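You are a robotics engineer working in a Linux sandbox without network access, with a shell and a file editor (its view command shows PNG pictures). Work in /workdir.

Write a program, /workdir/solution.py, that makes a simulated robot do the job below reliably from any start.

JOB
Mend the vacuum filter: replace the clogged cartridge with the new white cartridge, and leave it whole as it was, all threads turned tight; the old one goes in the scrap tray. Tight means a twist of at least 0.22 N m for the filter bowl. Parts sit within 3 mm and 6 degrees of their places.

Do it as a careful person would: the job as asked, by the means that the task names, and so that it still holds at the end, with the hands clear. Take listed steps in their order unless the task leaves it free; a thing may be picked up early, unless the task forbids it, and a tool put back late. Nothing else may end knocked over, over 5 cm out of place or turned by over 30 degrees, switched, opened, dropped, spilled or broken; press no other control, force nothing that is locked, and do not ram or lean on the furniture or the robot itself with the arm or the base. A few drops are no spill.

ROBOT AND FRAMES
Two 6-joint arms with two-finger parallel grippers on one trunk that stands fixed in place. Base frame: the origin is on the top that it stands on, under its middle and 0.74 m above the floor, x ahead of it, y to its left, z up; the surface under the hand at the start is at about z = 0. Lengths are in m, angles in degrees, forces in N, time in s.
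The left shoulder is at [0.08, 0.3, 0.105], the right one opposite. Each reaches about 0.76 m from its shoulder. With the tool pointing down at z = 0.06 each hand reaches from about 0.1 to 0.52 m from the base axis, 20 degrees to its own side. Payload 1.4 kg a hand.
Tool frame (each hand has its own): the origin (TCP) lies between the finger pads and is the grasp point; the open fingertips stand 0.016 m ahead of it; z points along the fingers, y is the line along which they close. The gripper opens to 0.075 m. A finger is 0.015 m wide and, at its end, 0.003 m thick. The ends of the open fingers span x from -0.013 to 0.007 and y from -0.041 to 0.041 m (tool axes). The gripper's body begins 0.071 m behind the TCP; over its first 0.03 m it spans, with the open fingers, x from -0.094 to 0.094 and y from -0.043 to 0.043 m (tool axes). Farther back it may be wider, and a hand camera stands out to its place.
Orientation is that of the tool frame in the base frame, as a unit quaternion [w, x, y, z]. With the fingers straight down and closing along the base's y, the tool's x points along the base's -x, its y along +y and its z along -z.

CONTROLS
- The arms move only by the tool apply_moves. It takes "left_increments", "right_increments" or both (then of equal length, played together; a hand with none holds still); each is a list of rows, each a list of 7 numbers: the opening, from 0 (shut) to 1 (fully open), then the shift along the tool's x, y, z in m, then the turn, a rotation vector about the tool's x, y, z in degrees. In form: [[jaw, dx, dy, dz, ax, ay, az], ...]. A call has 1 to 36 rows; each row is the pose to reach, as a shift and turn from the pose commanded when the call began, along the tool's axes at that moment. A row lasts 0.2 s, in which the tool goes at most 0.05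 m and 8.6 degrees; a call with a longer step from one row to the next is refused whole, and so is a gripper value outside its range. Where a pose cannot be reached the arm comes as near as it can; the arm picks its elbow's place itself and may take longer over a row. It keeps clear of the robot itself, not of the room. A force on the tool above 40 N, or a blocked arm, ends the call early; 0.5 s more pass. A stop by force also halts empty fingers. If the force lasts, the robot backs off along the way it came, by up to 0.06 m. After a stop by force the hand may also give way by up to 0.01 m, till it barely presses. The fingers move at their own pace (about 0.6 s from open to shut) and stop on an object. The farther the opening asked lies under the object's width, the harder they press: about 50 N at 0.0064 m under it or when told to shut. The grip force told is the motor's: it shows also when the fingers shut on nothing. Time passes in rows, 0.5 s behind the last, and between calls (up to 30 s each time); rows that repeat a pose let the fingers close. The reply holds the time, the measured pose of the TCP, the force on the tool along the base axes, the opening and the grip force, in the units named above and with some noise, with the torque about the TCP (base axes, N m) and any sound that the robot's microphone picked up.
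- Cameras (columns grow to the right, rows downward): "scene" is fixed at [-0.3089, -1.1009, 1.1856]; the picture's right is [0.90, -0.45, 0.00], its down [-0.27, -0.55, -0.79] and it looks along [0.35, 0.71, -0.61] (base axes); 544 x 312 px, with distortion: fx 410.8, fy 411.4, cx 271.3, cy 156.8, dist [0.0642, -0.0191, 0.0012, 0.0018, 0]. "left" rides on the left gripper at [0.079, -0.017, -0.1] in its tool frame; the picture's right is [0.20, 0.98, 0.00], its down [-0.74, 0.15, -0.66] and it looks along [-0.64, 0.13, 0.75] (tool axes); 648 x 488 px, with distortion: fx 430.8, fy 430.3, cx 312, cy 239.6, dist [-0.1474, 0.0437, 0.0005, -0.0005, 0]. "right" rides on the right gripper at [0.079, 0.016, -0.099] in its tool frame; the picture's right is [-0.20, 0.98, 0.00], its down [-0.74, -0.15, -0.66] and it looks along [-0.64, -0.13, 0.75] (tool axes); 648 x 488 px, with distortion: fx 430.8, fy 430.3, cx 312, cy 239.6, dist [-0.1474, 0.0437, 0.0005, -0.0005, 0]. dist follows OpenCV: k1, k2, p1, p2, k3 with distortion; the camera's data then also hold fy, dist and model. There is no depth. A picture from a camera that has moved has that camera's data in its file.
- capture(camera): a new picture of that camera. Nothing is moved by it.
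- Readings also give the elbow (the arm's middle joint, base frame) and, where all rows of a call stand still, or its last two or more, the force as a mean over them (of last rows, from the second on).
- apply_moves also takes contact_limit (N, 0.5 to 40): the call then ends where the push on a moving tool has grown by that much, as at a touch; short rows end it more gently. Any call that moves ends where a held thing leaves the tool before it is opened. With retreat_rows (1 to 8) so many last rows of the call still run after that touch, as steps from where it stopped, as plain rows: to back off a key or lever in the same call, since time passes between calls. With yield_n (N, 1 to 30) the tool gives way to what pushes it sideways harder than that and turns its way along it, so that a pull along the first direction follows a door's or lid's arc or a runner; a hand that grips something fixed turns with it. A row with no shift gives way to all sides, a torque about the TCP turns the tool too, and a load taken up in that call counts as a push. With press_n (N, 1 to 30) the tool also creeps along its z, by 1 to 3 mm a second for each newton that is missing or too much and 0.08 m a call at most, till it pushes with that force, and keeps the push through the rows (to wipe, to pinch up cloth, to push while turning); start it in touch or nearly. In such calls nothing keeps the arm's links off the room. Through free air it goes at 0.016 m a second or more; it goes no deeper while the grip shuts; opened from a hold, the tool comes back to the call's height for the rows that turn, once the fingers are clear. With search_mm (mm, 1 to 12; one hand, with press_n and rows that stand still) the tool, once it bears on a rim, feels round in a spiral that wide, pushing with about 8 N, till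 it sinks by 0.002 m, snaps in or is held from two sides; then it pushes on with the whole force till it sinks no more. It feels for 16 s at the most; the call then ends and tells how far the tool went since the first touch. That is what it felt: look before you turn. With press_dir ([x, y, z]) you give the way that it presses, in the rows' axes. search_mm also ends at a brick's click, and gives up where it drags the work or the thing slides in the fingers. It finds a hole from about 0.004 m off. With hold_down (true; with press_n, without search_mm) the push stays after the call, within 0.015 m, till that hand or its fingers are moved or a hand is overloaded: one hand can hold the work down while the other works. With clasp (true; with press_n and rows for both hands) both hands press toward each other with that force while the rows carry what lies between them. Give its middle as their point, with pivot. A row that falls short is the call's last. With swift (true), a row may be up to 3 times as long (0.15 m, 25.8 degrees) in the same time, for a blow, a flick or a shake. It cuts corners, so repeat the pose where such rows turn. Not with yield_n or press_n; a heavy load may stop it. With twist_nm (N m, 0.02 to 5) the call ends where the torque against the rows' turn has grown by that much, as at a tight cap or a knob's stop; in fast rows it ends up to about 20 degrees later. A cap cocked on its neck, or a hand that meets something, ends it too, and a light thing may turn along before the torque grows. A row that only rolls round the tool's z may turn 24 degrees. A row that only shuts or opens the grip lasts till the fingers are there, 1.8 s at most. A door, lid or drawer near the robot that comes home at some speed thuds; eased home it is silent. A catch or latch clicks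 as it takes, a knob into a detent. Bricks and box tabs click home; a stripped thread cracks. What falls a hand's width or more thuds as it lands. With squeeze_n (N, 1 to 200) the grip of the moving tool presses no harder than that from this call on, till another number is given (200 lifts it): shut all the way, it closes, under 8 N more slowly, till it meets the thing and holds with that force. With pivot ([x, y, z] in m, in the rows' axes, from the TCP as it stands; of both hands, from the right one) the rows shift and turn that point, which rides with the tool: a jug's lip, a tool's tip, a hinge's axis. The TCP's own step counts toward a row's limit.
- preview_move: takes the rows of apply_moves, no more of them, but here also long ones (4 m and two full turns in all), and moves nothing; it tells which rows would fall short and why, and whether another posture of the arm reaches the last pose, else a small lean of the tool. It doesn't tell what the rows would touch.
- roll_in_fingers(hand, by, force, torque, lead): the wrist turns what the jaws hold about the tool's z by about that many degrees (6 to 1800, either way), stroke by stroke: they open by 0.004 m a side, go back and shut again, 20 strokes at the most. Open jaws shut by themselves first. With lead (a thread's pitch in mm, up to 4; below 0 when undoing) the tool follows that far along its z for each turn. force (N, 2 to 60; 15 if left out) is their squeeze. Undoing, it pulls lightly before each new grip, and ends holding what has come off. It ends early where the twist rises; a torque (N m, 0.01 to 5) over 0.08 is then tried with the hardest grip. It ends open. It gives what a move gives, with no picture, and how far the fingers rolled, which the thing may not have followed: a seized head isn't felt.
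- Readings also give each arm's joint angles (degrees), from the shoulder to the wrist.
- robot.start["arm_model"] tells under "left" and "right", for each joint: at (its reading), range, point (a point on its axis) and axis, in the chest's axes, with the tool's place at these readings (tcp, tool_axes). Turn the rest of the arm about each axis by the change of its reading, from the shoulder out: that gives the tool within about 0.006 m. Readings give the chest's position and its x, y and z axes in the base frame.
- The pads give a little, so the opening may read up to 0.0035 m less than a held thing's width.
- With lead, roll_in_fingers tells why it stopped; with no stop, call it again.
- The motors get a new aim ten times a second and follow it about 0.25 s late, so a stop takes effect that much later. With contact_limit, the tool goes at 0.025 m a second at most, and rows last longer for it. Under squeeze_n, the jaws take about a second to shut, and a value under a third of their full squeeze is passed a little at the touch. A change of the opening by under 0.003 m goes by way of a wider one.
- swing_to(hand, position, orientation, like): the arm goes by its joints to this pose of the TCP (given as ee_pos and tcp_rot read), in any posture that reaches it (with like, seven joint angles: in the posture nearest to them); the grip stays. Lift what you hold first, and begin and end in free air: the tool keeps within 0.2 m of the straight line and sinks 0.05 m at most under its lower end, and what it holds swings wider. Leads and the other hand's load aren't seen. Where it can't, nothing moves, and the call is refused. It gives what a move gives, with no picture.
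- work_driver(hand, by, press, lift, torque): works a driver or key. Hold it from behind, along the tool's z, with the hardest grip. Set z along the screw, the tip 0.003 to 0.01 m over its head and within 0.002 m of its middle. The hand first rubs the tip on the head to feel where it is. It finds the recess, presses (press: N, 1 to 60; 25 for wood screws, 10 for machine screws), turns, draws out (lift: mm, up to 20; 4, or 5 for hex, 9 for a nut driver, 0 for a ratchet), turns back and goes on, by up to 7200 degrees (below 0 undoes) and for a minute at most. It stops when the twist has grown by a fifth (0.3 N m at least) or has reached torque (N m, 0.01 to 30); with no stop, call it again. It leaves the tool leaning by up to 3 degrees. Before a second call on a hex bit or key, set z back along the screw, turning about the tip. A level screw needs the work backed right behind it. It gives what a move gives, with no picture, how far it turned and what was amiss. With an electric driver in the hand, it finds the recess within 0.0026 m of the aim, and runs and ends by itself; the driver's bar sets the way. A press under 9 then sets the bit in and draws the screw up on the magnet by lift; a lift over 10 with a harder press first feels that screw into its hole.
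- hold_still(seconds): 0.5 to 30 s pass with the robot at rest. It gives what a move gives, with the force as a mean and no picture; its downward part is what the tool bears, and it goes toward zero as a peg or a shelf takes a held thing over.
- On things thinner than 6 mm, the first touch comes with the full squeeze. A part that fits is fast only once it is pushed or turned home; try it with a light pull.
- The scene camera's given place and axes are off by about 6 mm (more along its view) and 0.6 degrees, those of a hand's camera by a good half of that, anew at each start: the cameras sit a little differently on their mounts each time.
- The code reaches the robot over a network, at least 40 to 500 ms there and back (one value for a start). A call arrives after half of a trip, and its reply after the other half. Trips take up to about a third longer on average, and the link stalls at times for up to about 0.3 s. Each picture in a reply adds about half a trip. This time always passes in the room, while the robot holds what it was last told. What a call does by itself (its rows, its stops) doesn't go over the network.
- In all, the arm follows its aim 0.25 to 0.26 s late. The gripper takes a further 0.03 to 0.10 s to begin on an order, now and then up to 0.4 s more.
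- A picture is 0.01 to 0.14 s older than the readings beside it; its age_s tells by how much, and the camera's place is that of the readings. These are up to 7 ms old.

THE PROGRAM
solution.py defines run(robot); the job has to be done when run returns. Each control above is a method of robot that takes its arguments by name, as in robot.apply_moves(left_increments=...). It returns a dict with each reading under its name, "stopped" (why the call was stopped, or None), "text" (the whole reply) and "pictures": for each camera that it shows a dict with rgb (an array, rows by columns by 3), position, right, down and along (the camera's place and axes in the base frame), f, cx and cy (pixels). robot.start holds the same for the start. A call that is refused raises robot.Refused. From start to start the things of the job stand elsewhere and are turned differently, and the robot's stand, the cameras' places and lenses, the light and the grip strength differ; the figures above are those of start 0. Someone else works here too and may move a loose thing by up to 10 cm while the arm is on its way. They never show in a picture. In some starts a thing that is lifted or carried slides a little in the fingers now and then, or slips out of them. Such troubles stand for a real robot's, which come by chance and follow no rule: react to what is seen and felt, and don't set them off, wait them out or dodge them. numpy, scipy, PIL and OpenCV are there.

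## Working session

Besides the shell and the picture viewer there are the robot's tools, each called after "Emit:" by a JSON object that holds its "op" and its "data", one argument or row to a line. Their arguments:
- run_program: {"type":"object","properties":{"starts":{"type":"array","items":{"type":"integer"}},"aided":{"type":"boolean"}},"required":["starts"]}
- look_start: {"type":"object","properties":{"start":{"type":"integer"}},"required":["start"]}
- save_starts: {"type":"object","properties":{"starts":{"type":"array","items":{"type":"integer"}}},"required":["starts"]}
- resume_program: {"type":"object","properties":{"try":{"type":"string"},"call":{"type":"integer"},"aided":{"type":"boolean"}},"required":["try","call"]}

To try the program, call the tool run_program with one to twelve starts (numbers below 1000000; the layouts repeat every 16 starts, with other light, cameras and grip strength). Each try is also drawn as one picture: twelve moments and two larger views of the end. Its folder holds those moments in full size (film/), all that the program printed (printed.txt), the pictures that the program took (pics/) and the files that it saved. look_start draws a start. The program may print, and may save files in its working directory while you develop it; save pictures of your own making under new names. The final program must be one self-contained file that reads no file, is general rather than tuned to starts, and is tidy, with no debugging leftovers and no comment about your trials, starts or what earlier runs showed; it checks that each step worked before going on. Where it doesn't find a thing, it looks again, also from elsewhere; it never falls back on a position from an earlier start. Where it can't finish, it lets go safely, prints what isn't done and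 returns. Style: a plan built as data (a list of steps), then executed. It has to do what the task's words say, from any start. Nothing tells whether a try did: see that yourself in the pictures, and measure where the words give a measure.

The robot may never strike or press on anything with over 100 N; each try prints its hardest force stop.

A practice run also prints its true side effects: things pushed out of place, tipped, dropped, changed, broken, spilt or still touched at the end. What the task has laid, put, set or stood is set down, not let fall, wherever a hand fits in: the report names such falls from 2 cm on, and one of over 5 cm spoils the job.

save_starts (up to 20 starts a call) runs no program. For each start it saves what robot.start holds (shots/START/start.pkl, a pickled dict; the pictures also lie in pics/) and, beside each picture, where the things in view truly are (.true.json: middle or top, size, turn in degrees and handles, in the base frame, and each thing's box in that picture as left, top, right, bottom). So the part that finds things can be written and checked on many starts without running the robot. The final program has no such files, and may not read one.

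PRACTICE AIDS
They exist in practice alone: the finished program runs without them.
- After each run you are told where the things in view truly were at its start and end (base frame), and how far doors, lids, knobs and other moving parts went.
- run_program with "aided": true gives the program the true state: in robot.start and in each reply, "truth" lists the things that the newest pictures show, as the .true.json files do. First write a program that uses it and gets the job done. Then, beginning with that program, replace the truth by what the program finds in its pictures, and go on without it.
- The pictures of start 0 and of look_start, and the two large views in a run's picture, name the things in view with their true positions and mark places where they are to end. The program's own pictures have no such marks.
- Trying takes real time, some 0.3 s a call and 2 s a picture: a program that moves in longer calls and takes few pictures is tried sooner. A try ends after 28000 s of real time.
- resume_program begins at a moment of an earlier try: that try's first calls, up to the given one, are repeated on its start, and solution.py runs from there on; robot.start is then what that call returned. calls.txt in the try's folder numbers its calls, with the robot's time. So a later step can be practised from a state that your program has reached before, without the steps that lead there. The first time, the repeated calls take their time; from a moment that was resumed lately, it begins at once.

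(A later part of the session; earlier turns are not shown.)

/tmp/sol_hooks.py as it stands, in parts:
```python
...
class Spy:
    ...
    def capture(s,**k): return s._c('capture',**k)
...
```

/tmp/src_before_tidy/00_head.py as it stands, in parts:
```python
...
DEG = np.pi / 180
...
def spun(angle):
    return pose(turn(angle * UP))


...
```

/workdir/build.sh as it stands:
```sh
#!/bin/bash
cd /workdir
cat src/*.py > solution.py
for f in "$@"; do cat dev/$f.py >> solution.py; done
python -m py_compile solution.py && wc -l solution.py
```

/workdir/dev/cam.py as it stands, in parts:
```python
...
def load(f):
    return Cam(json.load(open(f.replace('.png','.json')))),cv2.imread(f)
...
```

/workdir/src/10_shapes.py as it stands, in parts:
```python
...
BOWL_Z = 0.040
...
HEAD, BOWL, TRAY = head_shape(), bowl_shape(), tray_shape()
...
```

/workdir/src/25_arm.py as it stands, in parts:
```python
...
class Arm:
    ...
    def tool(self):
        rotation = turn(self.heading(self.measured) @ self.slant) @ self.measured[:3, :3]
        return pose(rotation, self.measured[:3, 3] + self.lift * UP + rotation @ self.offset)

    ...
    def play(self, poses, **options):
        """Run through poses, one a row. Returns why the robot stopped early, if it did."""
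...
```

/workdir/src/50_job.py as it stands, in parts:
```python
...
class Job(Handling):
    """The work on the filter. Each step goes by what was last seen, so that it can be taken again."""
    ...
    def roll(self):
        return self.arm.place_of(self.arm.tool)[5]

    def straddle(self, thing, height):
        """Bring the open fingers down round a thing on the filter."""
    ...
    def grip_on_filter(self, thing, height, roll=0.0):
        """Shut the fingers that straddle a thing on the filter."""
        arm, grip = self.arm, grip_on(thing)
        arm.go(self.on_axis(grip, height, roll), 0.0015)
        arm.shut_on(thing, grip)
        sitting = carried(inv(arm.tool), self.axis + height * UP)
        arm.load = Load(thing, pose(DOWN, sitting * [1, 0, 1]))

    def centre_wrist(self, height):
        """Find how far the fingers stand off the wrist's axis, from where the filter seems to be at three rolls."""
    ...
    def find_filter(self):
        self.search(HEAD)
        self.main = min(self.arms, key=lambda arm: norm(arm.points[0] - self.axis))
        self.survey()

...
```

Emit:
{"op": "run_program", "data": {
  "starts": [100,101,102,103,104,105,106,107,108,109,110,111]
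}}

```text
start 100: the program ran to its end; ended at 433 s after 231 calls; force stops 0; side effects: none; picture: runs/027_start100/film.png
truly, at the start (base frame, m): white cartridge middle [0.393, 0.065, 0.024], turned -118.0 degrees; filter bowl middle [0.32, 0.1, 0.074], turned -90.0 degrees; clogged cartridge middle [0.32, 0.1, 0.076], turned -90.0 degrees; scrap tray top [0.321, 0.272, 0.004], turned -102.0 degrees; scrap tray middle [0.321, 0.272, 0.018], turned -102.0 degrees; red cap middle [0.31, 0.395, 0.008], turned -180.0 degrees; blue plug middle [0.37, 0.454, 0.008], turned -90.0 degrees; leaflet middle [0.561, 0.133, 0.133], turned -84.0 degrees; suction cup pack middle [0.18, -0.26, 0.018], turned -80.0 degrees; blue plug middle [0.37, 0.542, 0.008], turned -90.0 degrees; blue lead middle [0.254, 0.498, 0.003]; black plug middle [0.37, 0.59, 0.008], turned -90.0 degrees; black lead middle [0.254, 0.634, 0.003]; black plug middle [0.37, 0.678, 0.008], turned -90.0 degrees
truly, at the end (base frame, m): white cartridge middle [0.32, 0.1, 0.076], turned -89.0 degrees; filter bowl middle [0.32, 0.1, 0.074], turned -107.0 degrees; clogged cartridge middle [0.324, 0.273, 0.028], turned -57.0 degrees; scrap tray top [0.321, 0.272, 0.004], turned -102.0 degrees; scrap tray middle [0.321, 0.272, 0.018], turned -102.0 degrees; suction cup pack middle [0.18, -0.26, 0.018], turned -80.0 degrees; leaflet middle [0.561, 0.133, 0.133], turned -84.0 degrees; red cap middle [0.31, 0.395, 0.008], turned -180.0 degrees; blue plug middle [0.37, 0.454, 0.008], turned -90.0 degrees; blue lead middle [0.254, 0.498, 0.003]
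fit the white cartridge: the white cartridge is no longer where it was
The filter is mended.

start 101: the program ran to its end; ended at 422 s after 227 calls; force stops 0; side effects: none; picture: runs/027_start101/film.png
truly, at the start (base frame, m): white cartridge middle [0.219, 0.221, 0.024], turned 0.0 degrees; filter bowl middle [0.32, 0.15, 0.074], turned -90.0 degrees; clogged cartridge middle [0.32, 0.15, 0.076], turned -90.0 degrees; scrap tray top [0.309, 0.321, 0.004], turned -88.0 degrees; scrap tray middle [0.309, 0.321, 0.018], turned -88.0 degrees; red cap middle [0.31, 0.445, 0.008], turned -180.0 degrees; blue plug middle [0.37, 0.504, 0.008], turned -90.0 degrees; leaflet middle [0.581, 0.137, 0.133], turned -94.0 degrees; blue lead middle [0.254, 0.548, 0.003]; blue plug middle [0.37, 0.592, 0.008], turned -90.0 degrees; black lead middle [0.254, 0.684, 0.003]
truly, at the end (base frame, m): white cartridge middle [0.32, 0.15, 0.076], turned 122.0 degrees; filter bowl middle [0.32, 0.15, 0.074], turned -94.0 degrees; clogged cartridge middle [0.309, 0.32, 0.028], turned -51.0 degrees; scrap tray top [0.309, 0.321, 0.004], turned -88.0 degrees; scrap tray middle [0.309, 0.321, 0.018], turned -88.0 degrees; leaflet middle [0.581, 0.137, 0.133], turned -94.0 degrees; red cap middle [0.31, 0.445, 0.008], turned -180.0 degrees; blue plug middle [0.37, 0.504, 0.008], turned -90.0 degrees; blue lead middle [0.254, 0.548, 0.003]
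The filter is mended.

start 102: the program ran to its end; ended at 499 s after 237 calls; force stops 0; side effects: none; picture: runs/027_start102/film.png
truly, at the start (base frame, m): white cartridge middle [0.426, 0.01, 0.024], turned 121.0 degrees; filter bowl middle [0.32, 0.2, 0.074], turned -90.0 degrees; clogged cartridge middle [0.32, 0.2, 0.076], turned -90.0 degrees; scrap tray top [0.266, 0.339, 0.004], turned -100.0 degrees; scrap tray middle [0.266, 0.339, 0.018], turned -100.0 degrees; leaflet middle [0.593, 0.27, 0.133], turned -92.0 degrees; red cap middle [0.31, 0.495, 0.008], turned -180.0 degrees; suction cup pack middle [0.18, -0.16, 0.018], turned -80.0 degrees; blue plug middle [0.37, 0.554, 0.008], turned -90.0 degrees; blue lead middle [0.254, 0.598, 0.003]
truly, at the end (base frame, m): white cartridge middle [0.32, 0.2, 0.076], turned 132.0 degrees; filter bowl middle [0.32, 0.2, 0.074], turned -34.0 degrees; clogged cartridge middle [0.265, 0.338, 0.028], turned -60.0 degrees; scrap tray top [0.266, 0.339, 0.004], turned -100.0 degrees; scrap tray middle [0.266, 0.339, 0.018], turned -100.0 degrees; suction cup pack middle [0.18, -0.16, 0.018], turned -80.0 degrees; leaflet middle [0.593, 0.27, 0.133], turned -92.0 degrees; red cap middle [0.31, 0.495, 0.008], turned -180.0 degrees; blue plug middle [0.37, 0.554, 0.008], turned -90.0 degrees; blue lead middle [0.254, 0.598, 0.003]
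fit the white cartridge: the white cartridge is no longer where it was
The filter is mended.

start 103: the program ran to its end; ended at 398 s after 222 calls; force stops 0; side effects: none; picture: runs/027_start103/film.png
truly, at the start (base frame, m): white cartridge middle [0.131, -0.069, 0.024], turned 1.0 degrees; filter bowl middle [0.32, 0.1, 0.074], turned -90.0 degrees; clogged cartridge middle [0.32, 0.1, 0.076], turned -90.0 degrees; scrap tray top [0.258, 0.231, 0.004], turned -116.0 degrees; red cap middle [0.31, 0.395, 0.008], turned -180.0 degrees; scrap tray middle [0.258, 0.231, 0.018], turned -116.0 degrees; blue plug middle [0.37, 0.454, 0.008], turned -90.0 degrees; suction cup pack middle [0.18, -0.26, 0.018], turned -80.0 degrees; leaflet middle [0.601, 0.132, 0.133], turned -93.0 degrees; blue plug middle [0.37, 0.542, 0.008], turned -90.0 degrees; blue lead middle [0.254, 0.498, 0.003]; black plug middle [0.37, 0.59, 0.008], turned -90.0 degrees; black lead middle [0.254, 0.634, 0.003]
truly, at the end (base frame, m): white cartridge middle [0.32, 0.1, 0.076], turned 102.0 degrees; filter bowl middle [0.32, 0.1, 0.074], turned -92.0 degrees; clogged cartridge middle [0.257, 0.231, 0.028], turned -71.0 degrees; scrap tray top [0.258, 0.231, 0.004], turned -116.0 degrees; scrap tray middle [0.258, 0.231, 0.018], turned -116.0 degrees; suction cup pack middle [0.18, -0.26, 0.018], turned -80.0 degrees; leaflet middle [0.601, 0.132, 0.133], turned -93.0 degrees; red cap middle [0.31, 0.395, 0.008], turned -180.0 degrees; blue plug middle [0.37, 0.454, 0.008], turned -90.0 degrees; blue lead middle [0.254, 0.498, 0.003]
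The filter is mended.

start 104: the program ran to its end; ended at 471 s after 213 calls; force stops 0; side effects: none; picture: runs/027_start104/film.png
truly, at the start (base frame, m): white cartridge middle [0.327, 0.093, 0.024], turned 43.0 degrees; filter bowl middle [0.32, 0.2, 0.074], turned -90.0 degrees; clogged cartridge middle [0.32, 0.2, 0.076], turned -90.0 degrees; scrap tray top [0.252, 0.375, 0.004], turned -115.0 degrees; leaflet middle [0.536, 0.225, 0.133], turned -89.0 degrees; scrap tray middle [0.252, 0.375, 0.018], turned -115.0 degrees; red cap middle [0.31, 0.495, 0.008], turned -180.0 degrees; suction cup pack middle [0.18, -0.16, 0.018], turned -80.0 degrees; blue plug middle [0.37, 0.554, 0.008], turned -90.0 degrees; blue lead middle [0.254, 0.598, 0.003]; blue plug middle [0.37, 0.642, 0.008], turned -90.0 degrees; black plug middle [0.37, 0.69, 0.008], turned -90.0 degrees
truly, at the end (base frame, m): white cartridge middle [0.32, 0.2, 0.076], turned 84.0 degrees; filter bowl middle [0.32, 0.2, 0.074], turned -179.0 degrees; clogged cartridge middle [0.253, 0.375, 0.028], turned -48.0 degrees; scrap tray top [0.252, 0.375, 0.004], turned -115.0 degrees; scrap tray middle [0.252, 0.375, 0.018], turned -115.0 degrees; leaflet middle [0.536, 0.225, 0.133], turned -89.0 degrees; suction cup pack middle [0.18, -0.16, 0.018], turned -80.0 degrees; red cap middle [0.31, 0.495, 0.008], turned -180.0 degrees; blue plug middle [0.37, 0.554, 0.008], turned -90.0 degrees; blue lead middle [0.254, 0.598, 0.003]
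The filter is mended.

start 105: the program ran to its end; ended at 404 s after 205 calls; force stops 0; side effects: none; picture: runs/027_start105/film.png
truly, at the start (base frame, m): white cartridge middle [0.374, 0.172, 0.024], turned 102.0 degrees; filter bowl middle [0.27, 0.15, 0.074], turned -90.0 degrees; clogged cartridge middle [0.27, 0.15, 0.076], turned -90.0 degrees; scrap tray top [0.235, 0.338, 0.004], turned -88.0 degrees; scrap tray middle [0.235, 0.338, 0.018], turned -88.0 degrees; leaflet middle [0.519, 0.118, 0.133], turned -92.0 degrees; red cap middle [0.26, 0.445, 0.008], turned -180.0 degrees; blue plug middle [0.32, 0.504, 0.008], turned -90.0 degrees; suction cup pack middle [0.13, -0.21, 0.018], turned -80.0 degrees; blue plug middle [0.32, 0.592, 0.008], turned -90.0 degrees; blue lead middle [0.204, 0.548, 0.003]
truly, at the end (base frame, m): white cartridge middle [0.27, 0.15, 0.076], turned -150.0 degrees; filter bowl middle [0.27, 0.15, 0.074], turned -95.0 degrees; clogged cartridge middle [0.232, 0.337, 0.028], turned -32.0 degrees; scrap tray top [0.235, 0.338, 0.004], turned -88.0 degrees; scrap tray middle [0.235, 0.338, 0.018], turned -88.0 degrees; leaflet middle [0.519, 0.118, 0.133], turned -92.0 degrees; suction cup pack middle [0.13, -0.21, 0.018], turned -80.0 degrees; red cap middle [0.26, 0.445, 0.008], turned -180.0 degrees; blue plug middle [0.32, 0.504, 0.008], turned -90.0 degrees; blue lead middle [0.204, 0.548, 0.003]
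The filter is mended.

start 106: the program ran to its end; ended at 478 s after 248 calls; force stops 0; side effects: none; picture: runs/027_start106/film.png
truly, at the start (base frame, m): white cartridge middle [0.344, -0.152, 0.024], turned -100.0 degrees; filter bowl middle [0.32, 0.1, 0.074], turned -90.0 degrees; clogged cartridge middle [0.32, 0.1, 0.076], turned -90.0 degrees; scrap tray top [0.289, 0.266, 0.004], turned -77.0 degrees; scrap tray middle [0.289, 0.266, 0.018], turned -77.0 degrees; red cap middle [0.31, 0.395, 0.008], turned -180.0 degrees; blue plug middle [0.37, 0.454, 0.008], turned -90.0 degrees; leaflet middle [0.522, 0.066, 0.133], turned -96.0 degrees; blue plug middle [0.37, 0.542, 0.008], turned -90.0 degrees; blue lead middle [0.254, 0.498, 0.003]; black lead middle [0.254, 0.634, 0.003]
truly, at the end (base frame, m): white cartridge middle [0.32, 0.1, 0.076], turned -128.0 degrees; filter bowl middle [0.32, 0.1, 0.074], turned 69.0 degrees; clogged cartridge middle [0.288, 0.266, 0.028], turned -62.0 degrees; scrap tray top [0.289, 0.266, 0.004], turned -77.0 degrees; scrap tray middle [0.289, 0.266, 0.018], turned -77.0 degrees; leaflet middle [0.522, 0.066, 0.133], turned -96.0 degrees; red cap middle [0.31, 0.395, 0.008], turned -180.0 degrees; blue plug middle [0.37, 0.454, 0.008], turned -90.0 degrees; blue lead middle [0.254, 0.498, 0.003]
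The filter is mended.

start 107: the program ran to its end; ended at 467 s after 262 calls; force stops 0; side effects: none; picture: runs/027_start107/film.png
truly, at the start (base frame, m): filter bowl middle [0.32, 0.1, 0.074], turned -90.0 degrees; clogged cartridge middle [0.32, 0.1, 0.076], turned -90.0 degrees; scrap tray top [0.374, 0.28, 0.004], turned -108.0 degrees; scrap tray middle [0.374, 0.28, 0.018], turned -108.0 degrees; red cap middle [0.31, 0.395, 0.008], turned -180.0 degrees; blue plug middle [0.37, 0.454, 0.008], turned -90.0 degrees; leaflet middle [0.599, 0.168, 0.133], turned -94.0 degrees; blue plug middle [0.37, 0.542, 0.008], turned -90.0 degrees; blue lead middle [0.254, 0.498, 0.003]; black plug middle [0.37, 0.59, 0.008], turned -90.0 degrees; black lead middle [0.254, 0.634, 0.003]; black plug middle [0.37, 0.678, 0.008], turned -90.0 degrees
truly, at the end (base frame, m): white cartridge middle [0.32, 0.1, 0.076], turned 174.0 degrees; filter bowl middle [0.32, 0.1, 0.074], turned -35.0 degrees; clogged cartridge middle [0.374, 0.28, 0.028], turned -56.0 degrees; scrap tray top [0.374, 0.28, 0.004], turned -108.0 degrees; scrap tray middle [0.374, 0.28, 0.018], turned -108.0 degrees; leaflet middle [0.599, 0.168, 0.133], turned -94.0 degrees; blue plug middle [0.37, 0.454, 0.008], turned -90.0 degrees; blue lead middle [0.254, 0.498, 0.003]
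set the bowl on its thread: the bowl is no longer where it was
The filter is mended.

start 108: the program ran to its end; ended at 505 s after 232 calls; force stops 0; side effects: none; picture: runs/027_start108/film.png
truly, at the start (base frame, m): white cartridge middle [0.198, 0.068, 0.024], turned 115.0 degrees; filter bowl middle [0.32, 0.2, 0.074], turned -90.0 degrees; clogged cartridge middle [0.32, 0.2, 0.076], turned -90.0 degrees; scrap tray top [0.28, 0.372, 0.004], turned -116.0 degrees; scrap tray middle [0.28, 0.372, 0.018], turned -116.0 degrees; leaflet middle [0.563, 0.173, 0.133], turned -87.0 degrees; blue plug middle [0.37, 0.554, 0.008], turned -90.0 degrees; suction cup pack middle [0.18, -0.16, 0.018], turned -80.0 degrees; blue lead middle [0.254, 0.598, 0.003]; blue plug middle [0.37, 0.642, 0.008], turned -90.0 degrees; black plug middle [0.37, 0.69, 0.008], turned -90.0 degrees; fitting pack middle [0.21, -0.675, 0.014], turned -95.0 degrees; label feeder middle [0.396, -0.735, 0.038], turned -90.0 degrees
truly, at the end (base frame, m): white cartridge middle [0.32, 0.2, 0.076], turned 174.0 degrees; filter bowl middle [0.32, 0.2, 0.074], turned -66.0 degrees; clogged cartridge middle [0.28, 0.373, 0.028], turned -49.0 degrees; scrap tray top [0.28, 0.372, 0.004], turned -116.0 degrees; scrap tray middle [0.28, 0.372, 0.018], turned -116.0 degrees; suction cup pack middle [0.18, -0.16, 0.018], turned -80.0 degrees; leaflet middle [0.563, 0.173, 0.133], turned -87.0 degrees; blue plug middle [0.37, 0.554, 0.008], turned -90.0 degrees; blue lead middle [0.254, 0.598, 0.003]; fitting pack middle [0.21, -0.675, 0.014], turned -95.0 degrees; label feeder middle [0.396, -0.735, 0.038], turned -90.0 degrees
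The filter is mended.

start 109: the program ran to its end; ended at 408 s after 211 calls; force stops 0; side effects: none; picture: runs/027_start109/film.png
truly, at the start (base frame, m): white cartridge middle [0.259, 0.046, 0.024], turned 16.0 degrees; filter bowl middle [0.32, 0.2, 0.074], turned -90.0 degrees; clogged cartridge middle [0.32, 0.2, 0.076], turned -90.0 degrees; scrap tray top [0.25, 0.366, 0.004], turned -68.0 degrees; scrap tray middle [0.25, 0.366, 0.018], turned -68.0 degrees; leaflet middle [0.587, 0.164, 0.133], turned -83.0 degrees; red cap middle [0.31, 0.495, 0.008], turned -180.0 degrees; blue plug middle [0.37, 0.554, 0.008], turned -90.0 degrees; blue lead middle [0.254, 0.598, 0.003]; black plug middle [0.37, 0.69, 0.008], turned -90.0 degrees
truly, at the end (base frame, m): white cartridge middle [0.32, 0.2, 0.076], turned 66.0 degrees; filter bowl middle [0.32, 0.2, 0.074], turned -98.0 degrees; clogged cartridge middle [0.251, 0.366, 0.028], turned -55.0 degrees; scrap tray top [0.25, 0.366, 0.004], turned -68.0 degrees; scrap tray middle [0.25, 0.366, 0.018], turned -68.0 degrees; leaflet middle [0.587, 0.164, 0.133], turned -83.0 degrees; red cap middle [0.31, 0.495, 0.008], turned -180.0 degrees; blue lead middle [0.254, 0.598, 0.003]
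The filter is mended.

start 110: the program ran to its end; ended at 404 s after 222 calls; force stops 0; side effects: none; picture: runs/027_start110/film.png
truly, at the start (base frame, m): filter bowl middle [0.32, 0.2, 0.074], turned -90.0 degrees; clogged cartridge middle [0.32, 0.2, 0.076], turned -90.0 degrees; scrap tray top [0.259, 0.322, 0.004], turned -74.0 degrees; scrap tray middle [0.259, 0.322, 0.018], turned -74.0 degrees; leaflet middle [0.564, 0.167, 0.133], turned -103.0 degrees; red cap middle [0.31, 0.495, 0.008], turned -180.0 degrees; blue plug middle [0.37, 0.554, 0.008], turned -90.0 degrees; suction cup pack middle [0.18, -0.16, 0.018], turned -80.0 degrees; blue lead middle [0.254, 0.598, 0.003]; blue plug middle [0.37, 0.642, 0.008], turned -90.0 degrees; black plug middle [0.37, 0.69, 0.008], turned -90.0 degrees; label feeder middle [0.396, -0.735, 0.038], turned -90.0 degrees
truly, at the end (base frame, m): white cartridge middle [0.32, 0.2, 0.076], turned 101.0 degrees; filter bowl middle [0.32, 0.2, 0.074], turned 69.0 degrees; clogged cartridge middle [0.259, 0.322, 0.028], turned -60.0 degrees; scrap tray top [0.259, 0.322, 0.004], turned -74.0 degrees; scrap tray middle [0.259, 0.322, 0.018], turned -74.0 degrees; leaflet middle [0.564, 0.167, 0.133], turned -103.0 degrees; red cap middle [0.31, 0.495, 0.008], turned -180.0 degrees; blue plug middle [0.37, 0.554, 0.008], turned -90.0 degrees; blue lead middle [0.254, 0.598, 0.003]; label feeder middle [0.396, -0.735, 0.038], turned -90.0 degrees
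The filter is mended.

start 111: the program ran to its end; ended at 392 s after 204 calls; force stops 0; side effects: none; picture: runs/027_start111/film.png
truly, at the start (base frame, m): white cartridge middle [0.28, 0.087, 0.024], turned 64.0 degrees; filter bowl middle [0.27, 0.2, 0.074], turned -90.0 degrees; clogged cartridge middle [0.27, 0.2, 0.076], turned -90.0 degrees; scrap tray top [0.27, 0.371, 0.004], turned -82.0 degrees; scrap tray middle [0.27, 0.371, 0.018], turned -82.0 degrees; leaflet middle [0.486, 0.27, 0.133], turned -97.0 degrees; red cap middle [0.26, 0.495, 0.008], turned -180.0 degrees; blue plug middle [0.32, 0.554, 0.008], turned -90.0 degrees; suction cup pack middle [0.13, -0.16, 0.018], turned -80.0 degrees; blue lead middle [0.204, 0.598, 0.003]; blue plug middle [0.32, 0.642, 0.008], turned -90.0 degrees
truly, at the end (base frame, m): white cartridge middle [0.27, 0.2, 0.076], turned 122.0 degrees; filter bowl middle [0.27, 0.2, 0.074], turned -31.0 degrees; clogged cartridge middle [0.269, 0.372, 0.028], turned -45.0 degrees; scrap tray top [0.27, 0.371, 0.004], turned -82.0 degrees; scrap tray middle [0.27, 0.371, 0.018], turned -82.0 degrees; leaflet middle [0.486, 0.27, 0.133], turned -97.0 degrees; red cap middle [0.26, 0.495, 0.008], turned -180.0 degrees; suction cup pack middle [0.13, -0.16, 0.018], turned -80.0 degrees; blue lead middle [0.204, 0.598, 0.003]
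The filter is mended.
```

View /workdir/runs/027_start107/film.png

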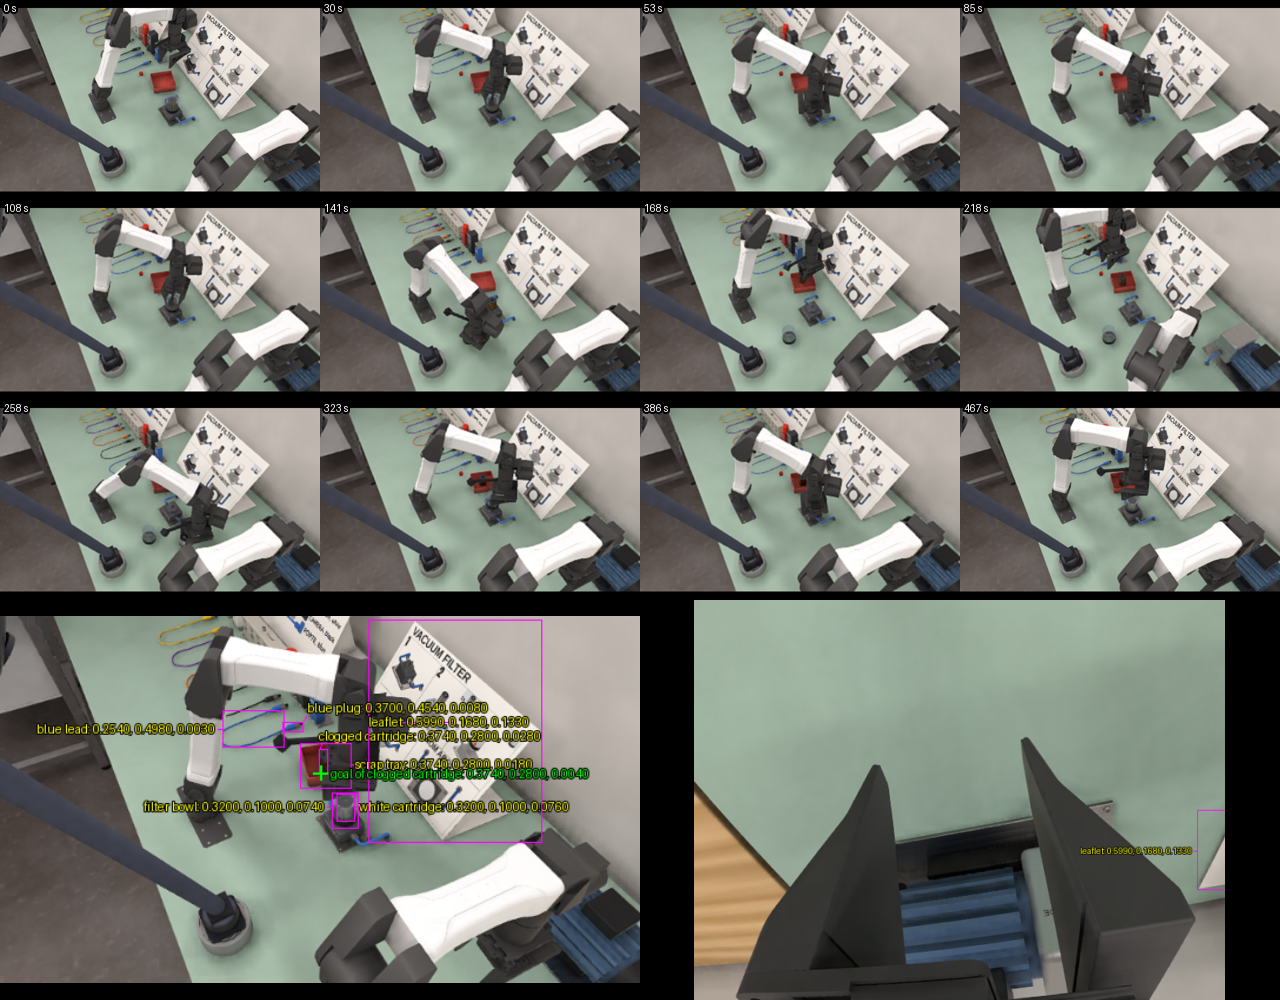

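```bash
cd /workdir; cp solution.py /tmp/final_candidate.py; tail -22 runs/027_start107/calls.txt | cut -c1-260; ls runs/027_start107; for r in runs/025_start*; do echo $r; grep "twist_nm" $r/log.txt | tail -1 | sed 's/.*Tz/Tz/' | cut -c1-150; grep -A14 "twist_nm" $r/log.txt | tail -14 | grep -o "Tz [-0-9.]*" | tr '\n' ' '; echo; done
```

```text
241 427.7 s apply_moves
242 435.1 s apply_moves
243 436.5 s apply_moves
244 441.9 s apply_moves
245 442.7 s apply_moves
246 444.5 s apply_moves
247 451.1 s apply_moves
248 452.1 s apply_moves
249 453.1 s apply_moves
250 454.1 s apply_moves
251 455.1 s apply_moves
252 456.0 s apply_moves
253 457.0 s apply_moves
254 458.0 s apply_moves
255 459.0 s apply_moves
256 460.0 s apply_moves
257 461.0 s apply_moves
258 462.0 s apply_moves
259 463.0 s apply_moves
260 464.7 s apply_moves
261 467.1 s apply_moves
262 467.2 s capture
calls.txt
film
film.png
pics
printed.txt
solution.py
runs/025_start10
Tz -0.25 w51.9 q4 71 q6 -30 stopped in row 25 (left hand): the torque grew by the amount asked; the commanded pose is now the measured one
Tz 0.04 Tz 0.37 Tz 0.41 Tz 0.45 Tz 0.4 Tz 0.39 Tz 0.4 Tz 0.46 Tz 0.67 Tz -0.01 Tz 0.0 Tz -0.03 
runs/025_start11
Tz -0.13 w52.1 q4 67 q6 -28 stopped in row 25 (left hand): the torque grew by the amount asked; the commanded pose is now the measured one
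Tz 0.02 Tz 0.38 Tz 0.4 Tz 0.41 Tz 0.37 Tz 0.41 Tz 0.44 Tz 0.39 Tz 0.48 Tz 0.73 Tz 0.05 Tz 0.02 Tz -0.05 
runs/025_start4
Tz -0.13 w51.4 q4 66 q6 -35 stopped in row 27 (left hand): the torque grew by the amount asked; the commanded pose is now the measured one
Tz 0.17 Tz 0.29 Tz 0.34 Tz 0.43 Tz 0.44 Tz 0.39 Tz 0.39 Tz 0.44 Tz 0.38 Tz 0.64 Tz 0.07 Tz 0.0 Tz -0.06 
runs/025_start6
Tz -0.2 w51.1 q4 65 q6 -32 stopped in row 26 (left hand): the torque grew by the amount asked; the commanded pose is now the measured one
Tz 0.27 Tz 0.36 Tz 0.4 Tz 0.42 Tz 0.43 Tz 0.43 Tz 0.52 Tz 0.62 Tz 0.04 Tz -0.03 Tz -0.04 
runs/025_start8
Tz -0.08 w51.0 q4 65 q6 -32 stopped in row 26 (left hand): the torque grew by the amount asked; the commanded pose is now the measured one
Tz 0.19 Tz 0.4 Tz 0.4 Tz 0.41 Tz 0.4 Tz 0.35 Tz 0.36 Tz 0.42 Tz 0.61 Tz 0.04 Tz 0.0 Tz 0.0 
runs/025_start9
Tz -0.1 w52.1 q4 67 q6 -32 stopped in row 26 (left hand): the torque grew by the amount asked; the commanded pose is now the measured one
Tz 0.21 Tz 0.4 Tz 0.47 Tz 0.4 Tz 0.4 Tz 0.43 Tz 0.4 Tz 0.51 Tz 0.69 Tz 0.05 Tz -0.02 Tz -0.06 
```

```bash
cd /workdir; cat > dev/tight.py <<'E'

import pickle
class Wrap:
    def __init__(s, r):
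        s.r=r; s.Refused=r.Refused; s.start=dict(r.start)
        if 'arm_model' not in s.start: s.start['arm_model']=pickle.load(open('/workdir/shots/0/start.pkl','rb'))['arm_model']
        s.start['pictures']={k:r.capture(camera=k)['pictures'][k] for k in ('left','right')}
    def __getattr__(s,n): return getattr(s.r,n)
def run(robot):
    job=Job(Wrap(robot)); job.find_filter(); arm=job.arm; h=BOWL_Z+0.003
    job.straddle(BOWL,h); job.centre_wrist(h); job.grip_on_filter(BOWL,h,-30*DEG)
    T=[]
    for i in range(34):
        arm.play([arm.tool@spun(-2*DEG)]*2); T.append((round(job.roll()/DEG),round(float(arm.torque[2]),2)))
    t=np.abs([x[1] for x in T])
    print(' '.join('%d:%.2f'%x for x in T)); print('breakaway %.2f (mean of 3 highest) free %.2f'%(np.sort(t)[-3:].mean(),t[-8:].mean()))
E
./build.sh tight; for s in 100 101 102 103 104 105 106 107 108 109 110 111; do echo -n "$s:$(tail -1 runs/027_start$s/calls.txt | cut -d' ' -f1) "; done
```

```text
1264 solution.py
100:231 101:227 102:237 103:222 104:213 105:205 106:248 107:262 108:232 109:211 110:222 111:204 
```

Emit:
{"op": "resume_program", "data": {
  "try": "027_start107",
  "call": 262
}}

```text
start 107: the program ran to its end; ended at 523 s after 52 calls; force stops 0; side effects: lf bowl is still touched; picture: runs/028_start107/film.png
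truly, at the start (base frame, m): filter bowl middle [0.32, 0.1, 0.074], turned -90.0 degrees; clogged cartridge middle [0.32, 0.1, 0.076], turned -90.0 degrees; scrap tray top [0.374, 0.28, 0.004], turned -108.0 degrees; scrap tray middle [0.374, 0.28, 0.018], turned -108.0 degrees; red cap middle [0.31, 0.395, 0.008], turned -180.0 degrees; blue plug middle [0.37, 0.454, 0.008], turned -90.0 degrees; leaflet middle [0.599, 0.168, 0.133], turned -94.0 degrees; blue plug middle [0.37, 0.542, 0.008], turned -90.0 degrees; blue lead middle [0.254, 0.498, 0.003]; black plug middle [0.37, 0.59, 0.008], turned -90.0 degrees; black lead middle [0.254, 0.634, 0.003]; black plug middle [0.37, 0.678, 0.008], turned -90.0 degrees
truly, at the end (base frame, m): white cartridge middle [0.32, 0.1, 0.076], turned 174.0 degrees; filter bowl middle [0.32, 0.1, 0.075], turned 28.0 degrees; clogged cartridge middle [0.374, 0.28, 0.028], turned -56.0 degrees; scrap tray top [0.374, 0.28, 0.004], turned -108.0 degrees; scrap tray middle [0.374, 0.28, 0.018], turned -108.0 degrees; leaflet middle [0.599, 0.168, 0.133], turned -94.0 degrees; red cap middle [0.31, 0.395, 0.008], turned -180.0 degrees; blue plug middle [0.37, 0.454, 0.008], turned -90.0 degrees; blue lead middle [0.254, 0.498, 0.003]
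-30:-0.32 -28:-0.22 -26:-0.38 -25:-0.37 -23:-0.44 -21:-0.41 -19:-0.38 -17:-0.36 -15:-0.37 -13:-0.29 -10:-0.29 -8:-0.22 -6:-0.20 -4:-0.18 -1:-0.16 1:-0.09 3:-0.09 5:-0.06 8:-0.09 9:-0.04 11:-0.08 13:-0.06 15:-0.10 17:-0.08 19:-0.04 21:-0.07 23:-0.06 25:-0.08 27:-0.08 29:-0.07 31:-0.06 33:-0.11 35:-0.06 37:-0.10
breakaway 0.41 (mean of 3 highest) free 0.08
```

Emit:
{"op": "resume_program", "data": {
  "try": "027_start100",
  "call": 231
}}

```text
start 100: the program ran to its end; ended at 498 s after 53 calls; force stops 0; side effects: lf bowl is still touched; picture: runs/029_start100/film.png
truly, at the start (base frame, m): white cartridge middle [0.393, 0.065, 0.024], turned -118.0 degrees; filter bowl middle [0.32, 0.1, 0.074], turned -90.0 degrees; clogged cartridge middle [0.32, 0.1, 0.076], turned -90.0 degrees; scrap tray top [0.321, 0.272, 0.004], turned -102.0 degrees; scrap tray middle [0.321, 0.272, 0.018], turned -102.0 degrees; red cap middle [0.31, 0.395, 0.008], turned -180.0 degrees; blue plug middle [0.37, 0.454, 0.008], turned -90.0 degrees; leaflet middle [0.561, 0.133, 0.133], turned -84.0 degrees; suction cup pack middle [0.18, -0.26, 0.018], turned -80.0 degrees; blue plug middle [0.37, 0.542, 0.008], turned -90.0 degrees; blue lead middle [0.254, 0.498, 0.003]; black plug middle [0.37, 0.59, 0.008], turned -90.0 degrees; black lead middle [0.254, 0.634, 0.003]; black plug middle [0.37, 0.678, 0.008], turned -90.0 degrees
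truly, at the end (base frame, m): white cartridge middle [0.32, 0.1, 0.076], turned -89.0 degrees; filter bowl middle [0.32, 0.1, 0.075], turned -40.0 degrees; clogged cartridge middle [0.324, 0.273, 0.028], turned -57.0 degrees; scrap tray middle [0.321, 0.272, 0.018], turned -102.0 degrees; leaflet middle [0.561, 0.133, 0.133], turned -84.0 degrees; suction cup pack middle [0.18, -0.26, 0.018], turned -80.0 degrees; red cap middle [0.31, 0.395, 0.008], turned -180.0 degrees; blue plug middle [0.37, 0.454, 0.008], turned -90.0 degrees; blue lead middle [0.254, 0.498, 0.003]
-30:-0.31 -28:-0.38 -26:-0.32 -25:-0.39 -23:-0.41 -20:-0.34 -18:-0.32 -16:-0.33 -14:-0.31 -11:-0.24 -9:-0.24 -7:-0.13 -5:-0.15 -3:-0.13 -1:-0.08 1:-0.09 4:-0.07 5:-0.04 7:-0.07 9:-0.09 11:-0.06 13:-0.12 15:-0.04 18:-0.03 19:-0.07 21:-0.07 23:-0.06 25:-0.10 27:-0.11 29:-0.11 31:-0.06 34:-0.07 36:-0.04 37:-0.09
breakaway 0.39 (mean of 3 highest) free 0.08
```

Emit:
{"op": "resume_program", "data": {
  "try": "027_start102",
  "call": 237
}}

```text
start 102: the program ran to its end; ended at 566 s after 52 calls; force stops 0; side effects: lf bowl is still touched; picture: runs/030_start102/film.png
truly, at the start (base frame, m): white cartridge middle [0.426, 0.01, 0.024], turned 121.0 degrees; filter bowl middle [0.32, 0.2, 0.074], turned -90.0 degrees; clogged cartridge middle [0.32, 0.2, 0.076], turned -90.0 degrees; scrap tray top [0.266, 0.339, 0.004], turned -100.0 degrees; scrap tray middle [0.266, 0.339, 0.018], turned -100.0 degrees; leaflet middle [0.593, 0.27, 0.133], turned -92.0 degrees; red cap middle [0.31, 0.495, 0.008], turned -180.0 degrees; suction cup pack middle [0.18, -0.16, 0.018], turned -80.0 degrees; blue plug middle [0.37, 0.554, 0.008], turned -90.0 degrees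; blue lead middle [0.254, 0.598, 0.003]
truly, at the end (base frame, m): white cartridge middle [0.32, 0.2, 0.076], turned 132.0 degrees; filter bowl middle [0.32, 0.2, 0.075], turned 34.0 degrees; clogged cartridge middle [0.265, 0.338, 0.028], turned -60.0 degrees; scrap tray top [0.266, 0.339, 0.004], turned -100.0 degrees; scrap tray middle [0.266, 0.339, 0.018], turned -100.0 degrees; leaflet middle [0.593, 0.27, 0.133], turned -92.0 degrees; suction cup pack middle [0.18, -0.16, 0.018], turned -80.0 degrees; red cap middle [0.31, 0.495, 0.008], turned -180.0 degrees; blue plug middle [0.37, 0.554, 0.008], turned -90.0 degrees; blue lead middle [0.254, 0.598, 0.003]
-30:-0.28 -29:-0.40 -27:-0.40 -25:-0.37 -23:-0.40 -21:-0.36 -19:-0.37 -17:-0.31 -14:-0.29 -12:-0.24 -10:-0.23 -8:-0.17 -5:-0.15 -3:-0.11 -1:-0.10 1:-0.06 3:-0.07 5:-0.04 7:-0.07 9:-0.02 11:-0.10 13:-0.08 15:-0.06 17:-0.07 19:-0.03 21:-0.10 23:-0.03 25:-0.06 27:-0.10 29:-0.09 31:-0.09 33:-0.08 36:-0.07 38:-0.12
breakaway 0.40 (mean of 3 highest) free 0.08
```

Emit:
{"op": "resume_program", "data": {
  "try": "027_start104",
  "call": 213
}}

```text
start 104: the program ran to its end; ended at 548 s after 52 calls; force stops 0; side effects: lf bowl is still touched; picture: runs/031_start104/film.png
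truly, at the start (base frame, m): white cartridge middle [0.327, 0.093, 0.024], turned 43.0 degrees; filter bowl middle [0.32, 0.2, 0.074], turned -90.0 degrees; clogged cartridge middle [0.32, 0.2, 0.076], turned -90.0 degrees; scrap tray top [0.252, 0.375, 0.004], turned -115.0 degrees; leaflet middle [0.536, 0.225, 0.133], turned -89.0 degrees; scrap tray middle [0.252, 0.375, 0.018], turned -115.0 degrees; red cap middle [0.31, 0.495, 0.008], turned -180.0 degrees; suction cup pack middle [0.18, -0.16, 0.018], turned -80.0 degrees; blue plug middle [0.37, 0.554, 0.008], turned -90.0 degrees; blue lead middle [0.254, 0.598, 0.003]; blue plug middle [0.37, 0.642, 0.008], turned -90.0 degrees; black plug middle [0.37, 0.69, 0.008], turned -90.0 degrees
truly, at the end (base frame, m): white cartridge middle [0.32, 0.2, 0.076], turned 84.0 degrees; filter bowl middle [0.32, 0.2, 0.075], turned -111.0 degrees; clogged cartridge middle [0.253, 0.375, 0.028], turned -48.0 degrees; scrap tray top [0.252, 0.375, 0.004], turned -115.0 degrees; scrap tray middle [0.252, 0.375, 0.018], turned -115.0 degrees; leaflet middle [0.536, 0.225, 0.133], turned -89.0 degrees; suction cup pack middle [0.18, -0.16, 0.018], turned -80.0 degrees; red cap middle [0.31, 0.495, 0.008], turned -180.0 degrees; blue plug middle [0.37, 0.554, 0.008], turned -90.0 degrees; blue lead middle [0.254, 0.598, 0.003]
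-31:-0.32 -29:-0.42 -27:-0.39 -25:-0.38 -23:-0.44 -21:-0.37 -19:-0.34 -16:-0.29 -14:-0.25 -12:-0.25 -10:-0.17 -8:-0.20 -6:-0.17 -3:-0.06 -1:-0.10 1:-0.10 3:-0.09 5:-0.08 7:-0.11 9:-0.09 11:-0.10 13:-0.10 15:-0.08 17:-0.08 19:-0.09 21:-0.10 23:-0.09 25:-0.08 27:-0.08 29:-0.06 31:-0.04 33:-0.13 35:-0.03 37:-0.07
breakaway 0.42 (mean of 3 highest) free 0.07
```

Emit:
{"op": "resume_program", "data": {
  "try": "027_start111",
  "call": 204
}}

```text
start 111: the program ran to its end; ended at 448 s after 53 calls; force stops 0; side effects: lf bowl is still touched; picture: runs/032_start111/film.png
truly, at the start (base frame, m): white cartridge middle [0.28, 0.087, 0.024], turned 64.0 degrees; filter bowl middle [0.27, 0.2, 0.074], turned -90.0 degrees; clogged cartridge middle [0.27, 0.2, 0.076], turned -90.0 degrees; scrap tray top [0.27, 0.371, 0.004], turned -82.0 degrees; scrap tray middle [0.27, 0.371, 0.018], turned -82.0 degrees; leaflet middle [0.486, 0.27, 0.133], turned -97.0 degrees; red cap middle [0.26, 0.495, 0.008], turned -180.0 degrees; blue plug middle [0.32, 0.554, 0.008], turned -90.0 degrees; suction cup pack middle [0.13, -0.16, 0.018], turned -80.0 degrees; blue lead middle [0.204, 0.598, 0.003]; blue plug middle [0.32, 0.642, 0.008], turned -90.0 degrees
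truly, at the end (base frame, m): white cartridge middle [0.27, 0.2, 0.076], turned 122.0 degrees; filter bowl middle [0.27, 0.2, 0.075], turned 38.0 degrees; clogged cartridge middle [0.269, 0.372, 0.028], turned -45.0 degrees; scrap tray top [0.27, 0.371, 0.004], turned -82.0 degrees; scrap tray middle [0.27, 0.371, 0.018], turned -82.0 degrees; leaflet middle [0.486, 0.27, 0.133], turned -97.0 degrees; red cap middle [0.26, 0.495, 0.008], turned -180.0 degrees; suction cup pack middle [0.13, -0.16, 0.018], turned -80.0 degrees; blue plug middle [0.32, 0.554, 0.008], turned -90.0 degrees; blue lead middle [0.204, 0.598, 0.003]
-30:-0.36 -28:-0.40 -27:-0.40 -24:-0.42 -22:-0.39 -20:-0.35 -18:-0.34 -16:-0.33 -14:-0.28 -11:-0.20 -9:-0.19 -7:-0.20 -5:-0.16 -2:-0.06 0:-0.09 2:-0.07 4:-0.08 6:-0.08 9:-0.07 10:-0.07 12:-0.05 14:-0.07 16:-0.09 18:-0.08 20:-0.06 22:-0.08 24:-0.02 26:-0.08 28:-0.05 30:-0.10 32:-0.04 34:-0.08 36:-0.11 38:-0.10
breakaway 0.41 (mean of 3 highest) free 0.07
```

```bash
cd /workdir; ./build.sh; md5sum solution.py /tmp/final_candidate.py runs/027_start100/solution.py; tail -32 solution.py; ls runs | tail -6
```

```text
1248 solution.py
76cd10b4029419b34ebc82d35e243b36  solution.py
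76cd10b4029419b34ebc82d35e243b36  /tmp/final_candidate.py
76cd10b4029419b34ebc82d35e243b36  runs/027_start100/solution.py
Step = namedtuple("Step", "aim action check")
ATTEMPTS = 6
PLAN = [Step("find the filter", Job.find_filter, Job.bowl_is_on),
        Step("unscrew the bowl and set it aside", Job.take_bowl_off, Job.bowl_is_off),
        Step("put the clogged cartridge in the scrap tray", Job.scrap_clogged, Job.clogged_is_scrapped),
        Step("fit the white cartridge", Job.fit_white, Job.white_is_seated),
        Step("set the bowl on its thread", Job.put_bowl_on, Job.bowl_is_on),
        Step("screw the bowl tight", Job.tighten_bowl, Job.bowl_is_home)]


def carry_out(job, step):
    for attempt in range(ATTEMPTS):
        try:
            if attempt:
                job.recover()
            step.action(job)
            if step.check(job):
                return True
            print(f"{step.aim}: the picture does not show it done")
        except Trouble as trouble:
            print(f"{step.aim}: {trouble}")
    return False


def run(robot):
    job = Job(robot)
    for index, step in enumerate(PLAN):
        if not carry_out(job, step):
            job.give_up()
            print("Not done: " + "; ".join(left.aim for left in PLAN[index:]))
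            return
    print("The filter is mended.")
027_start111
028_start107
029_start100
030_start102
031_start104
032_start111
```

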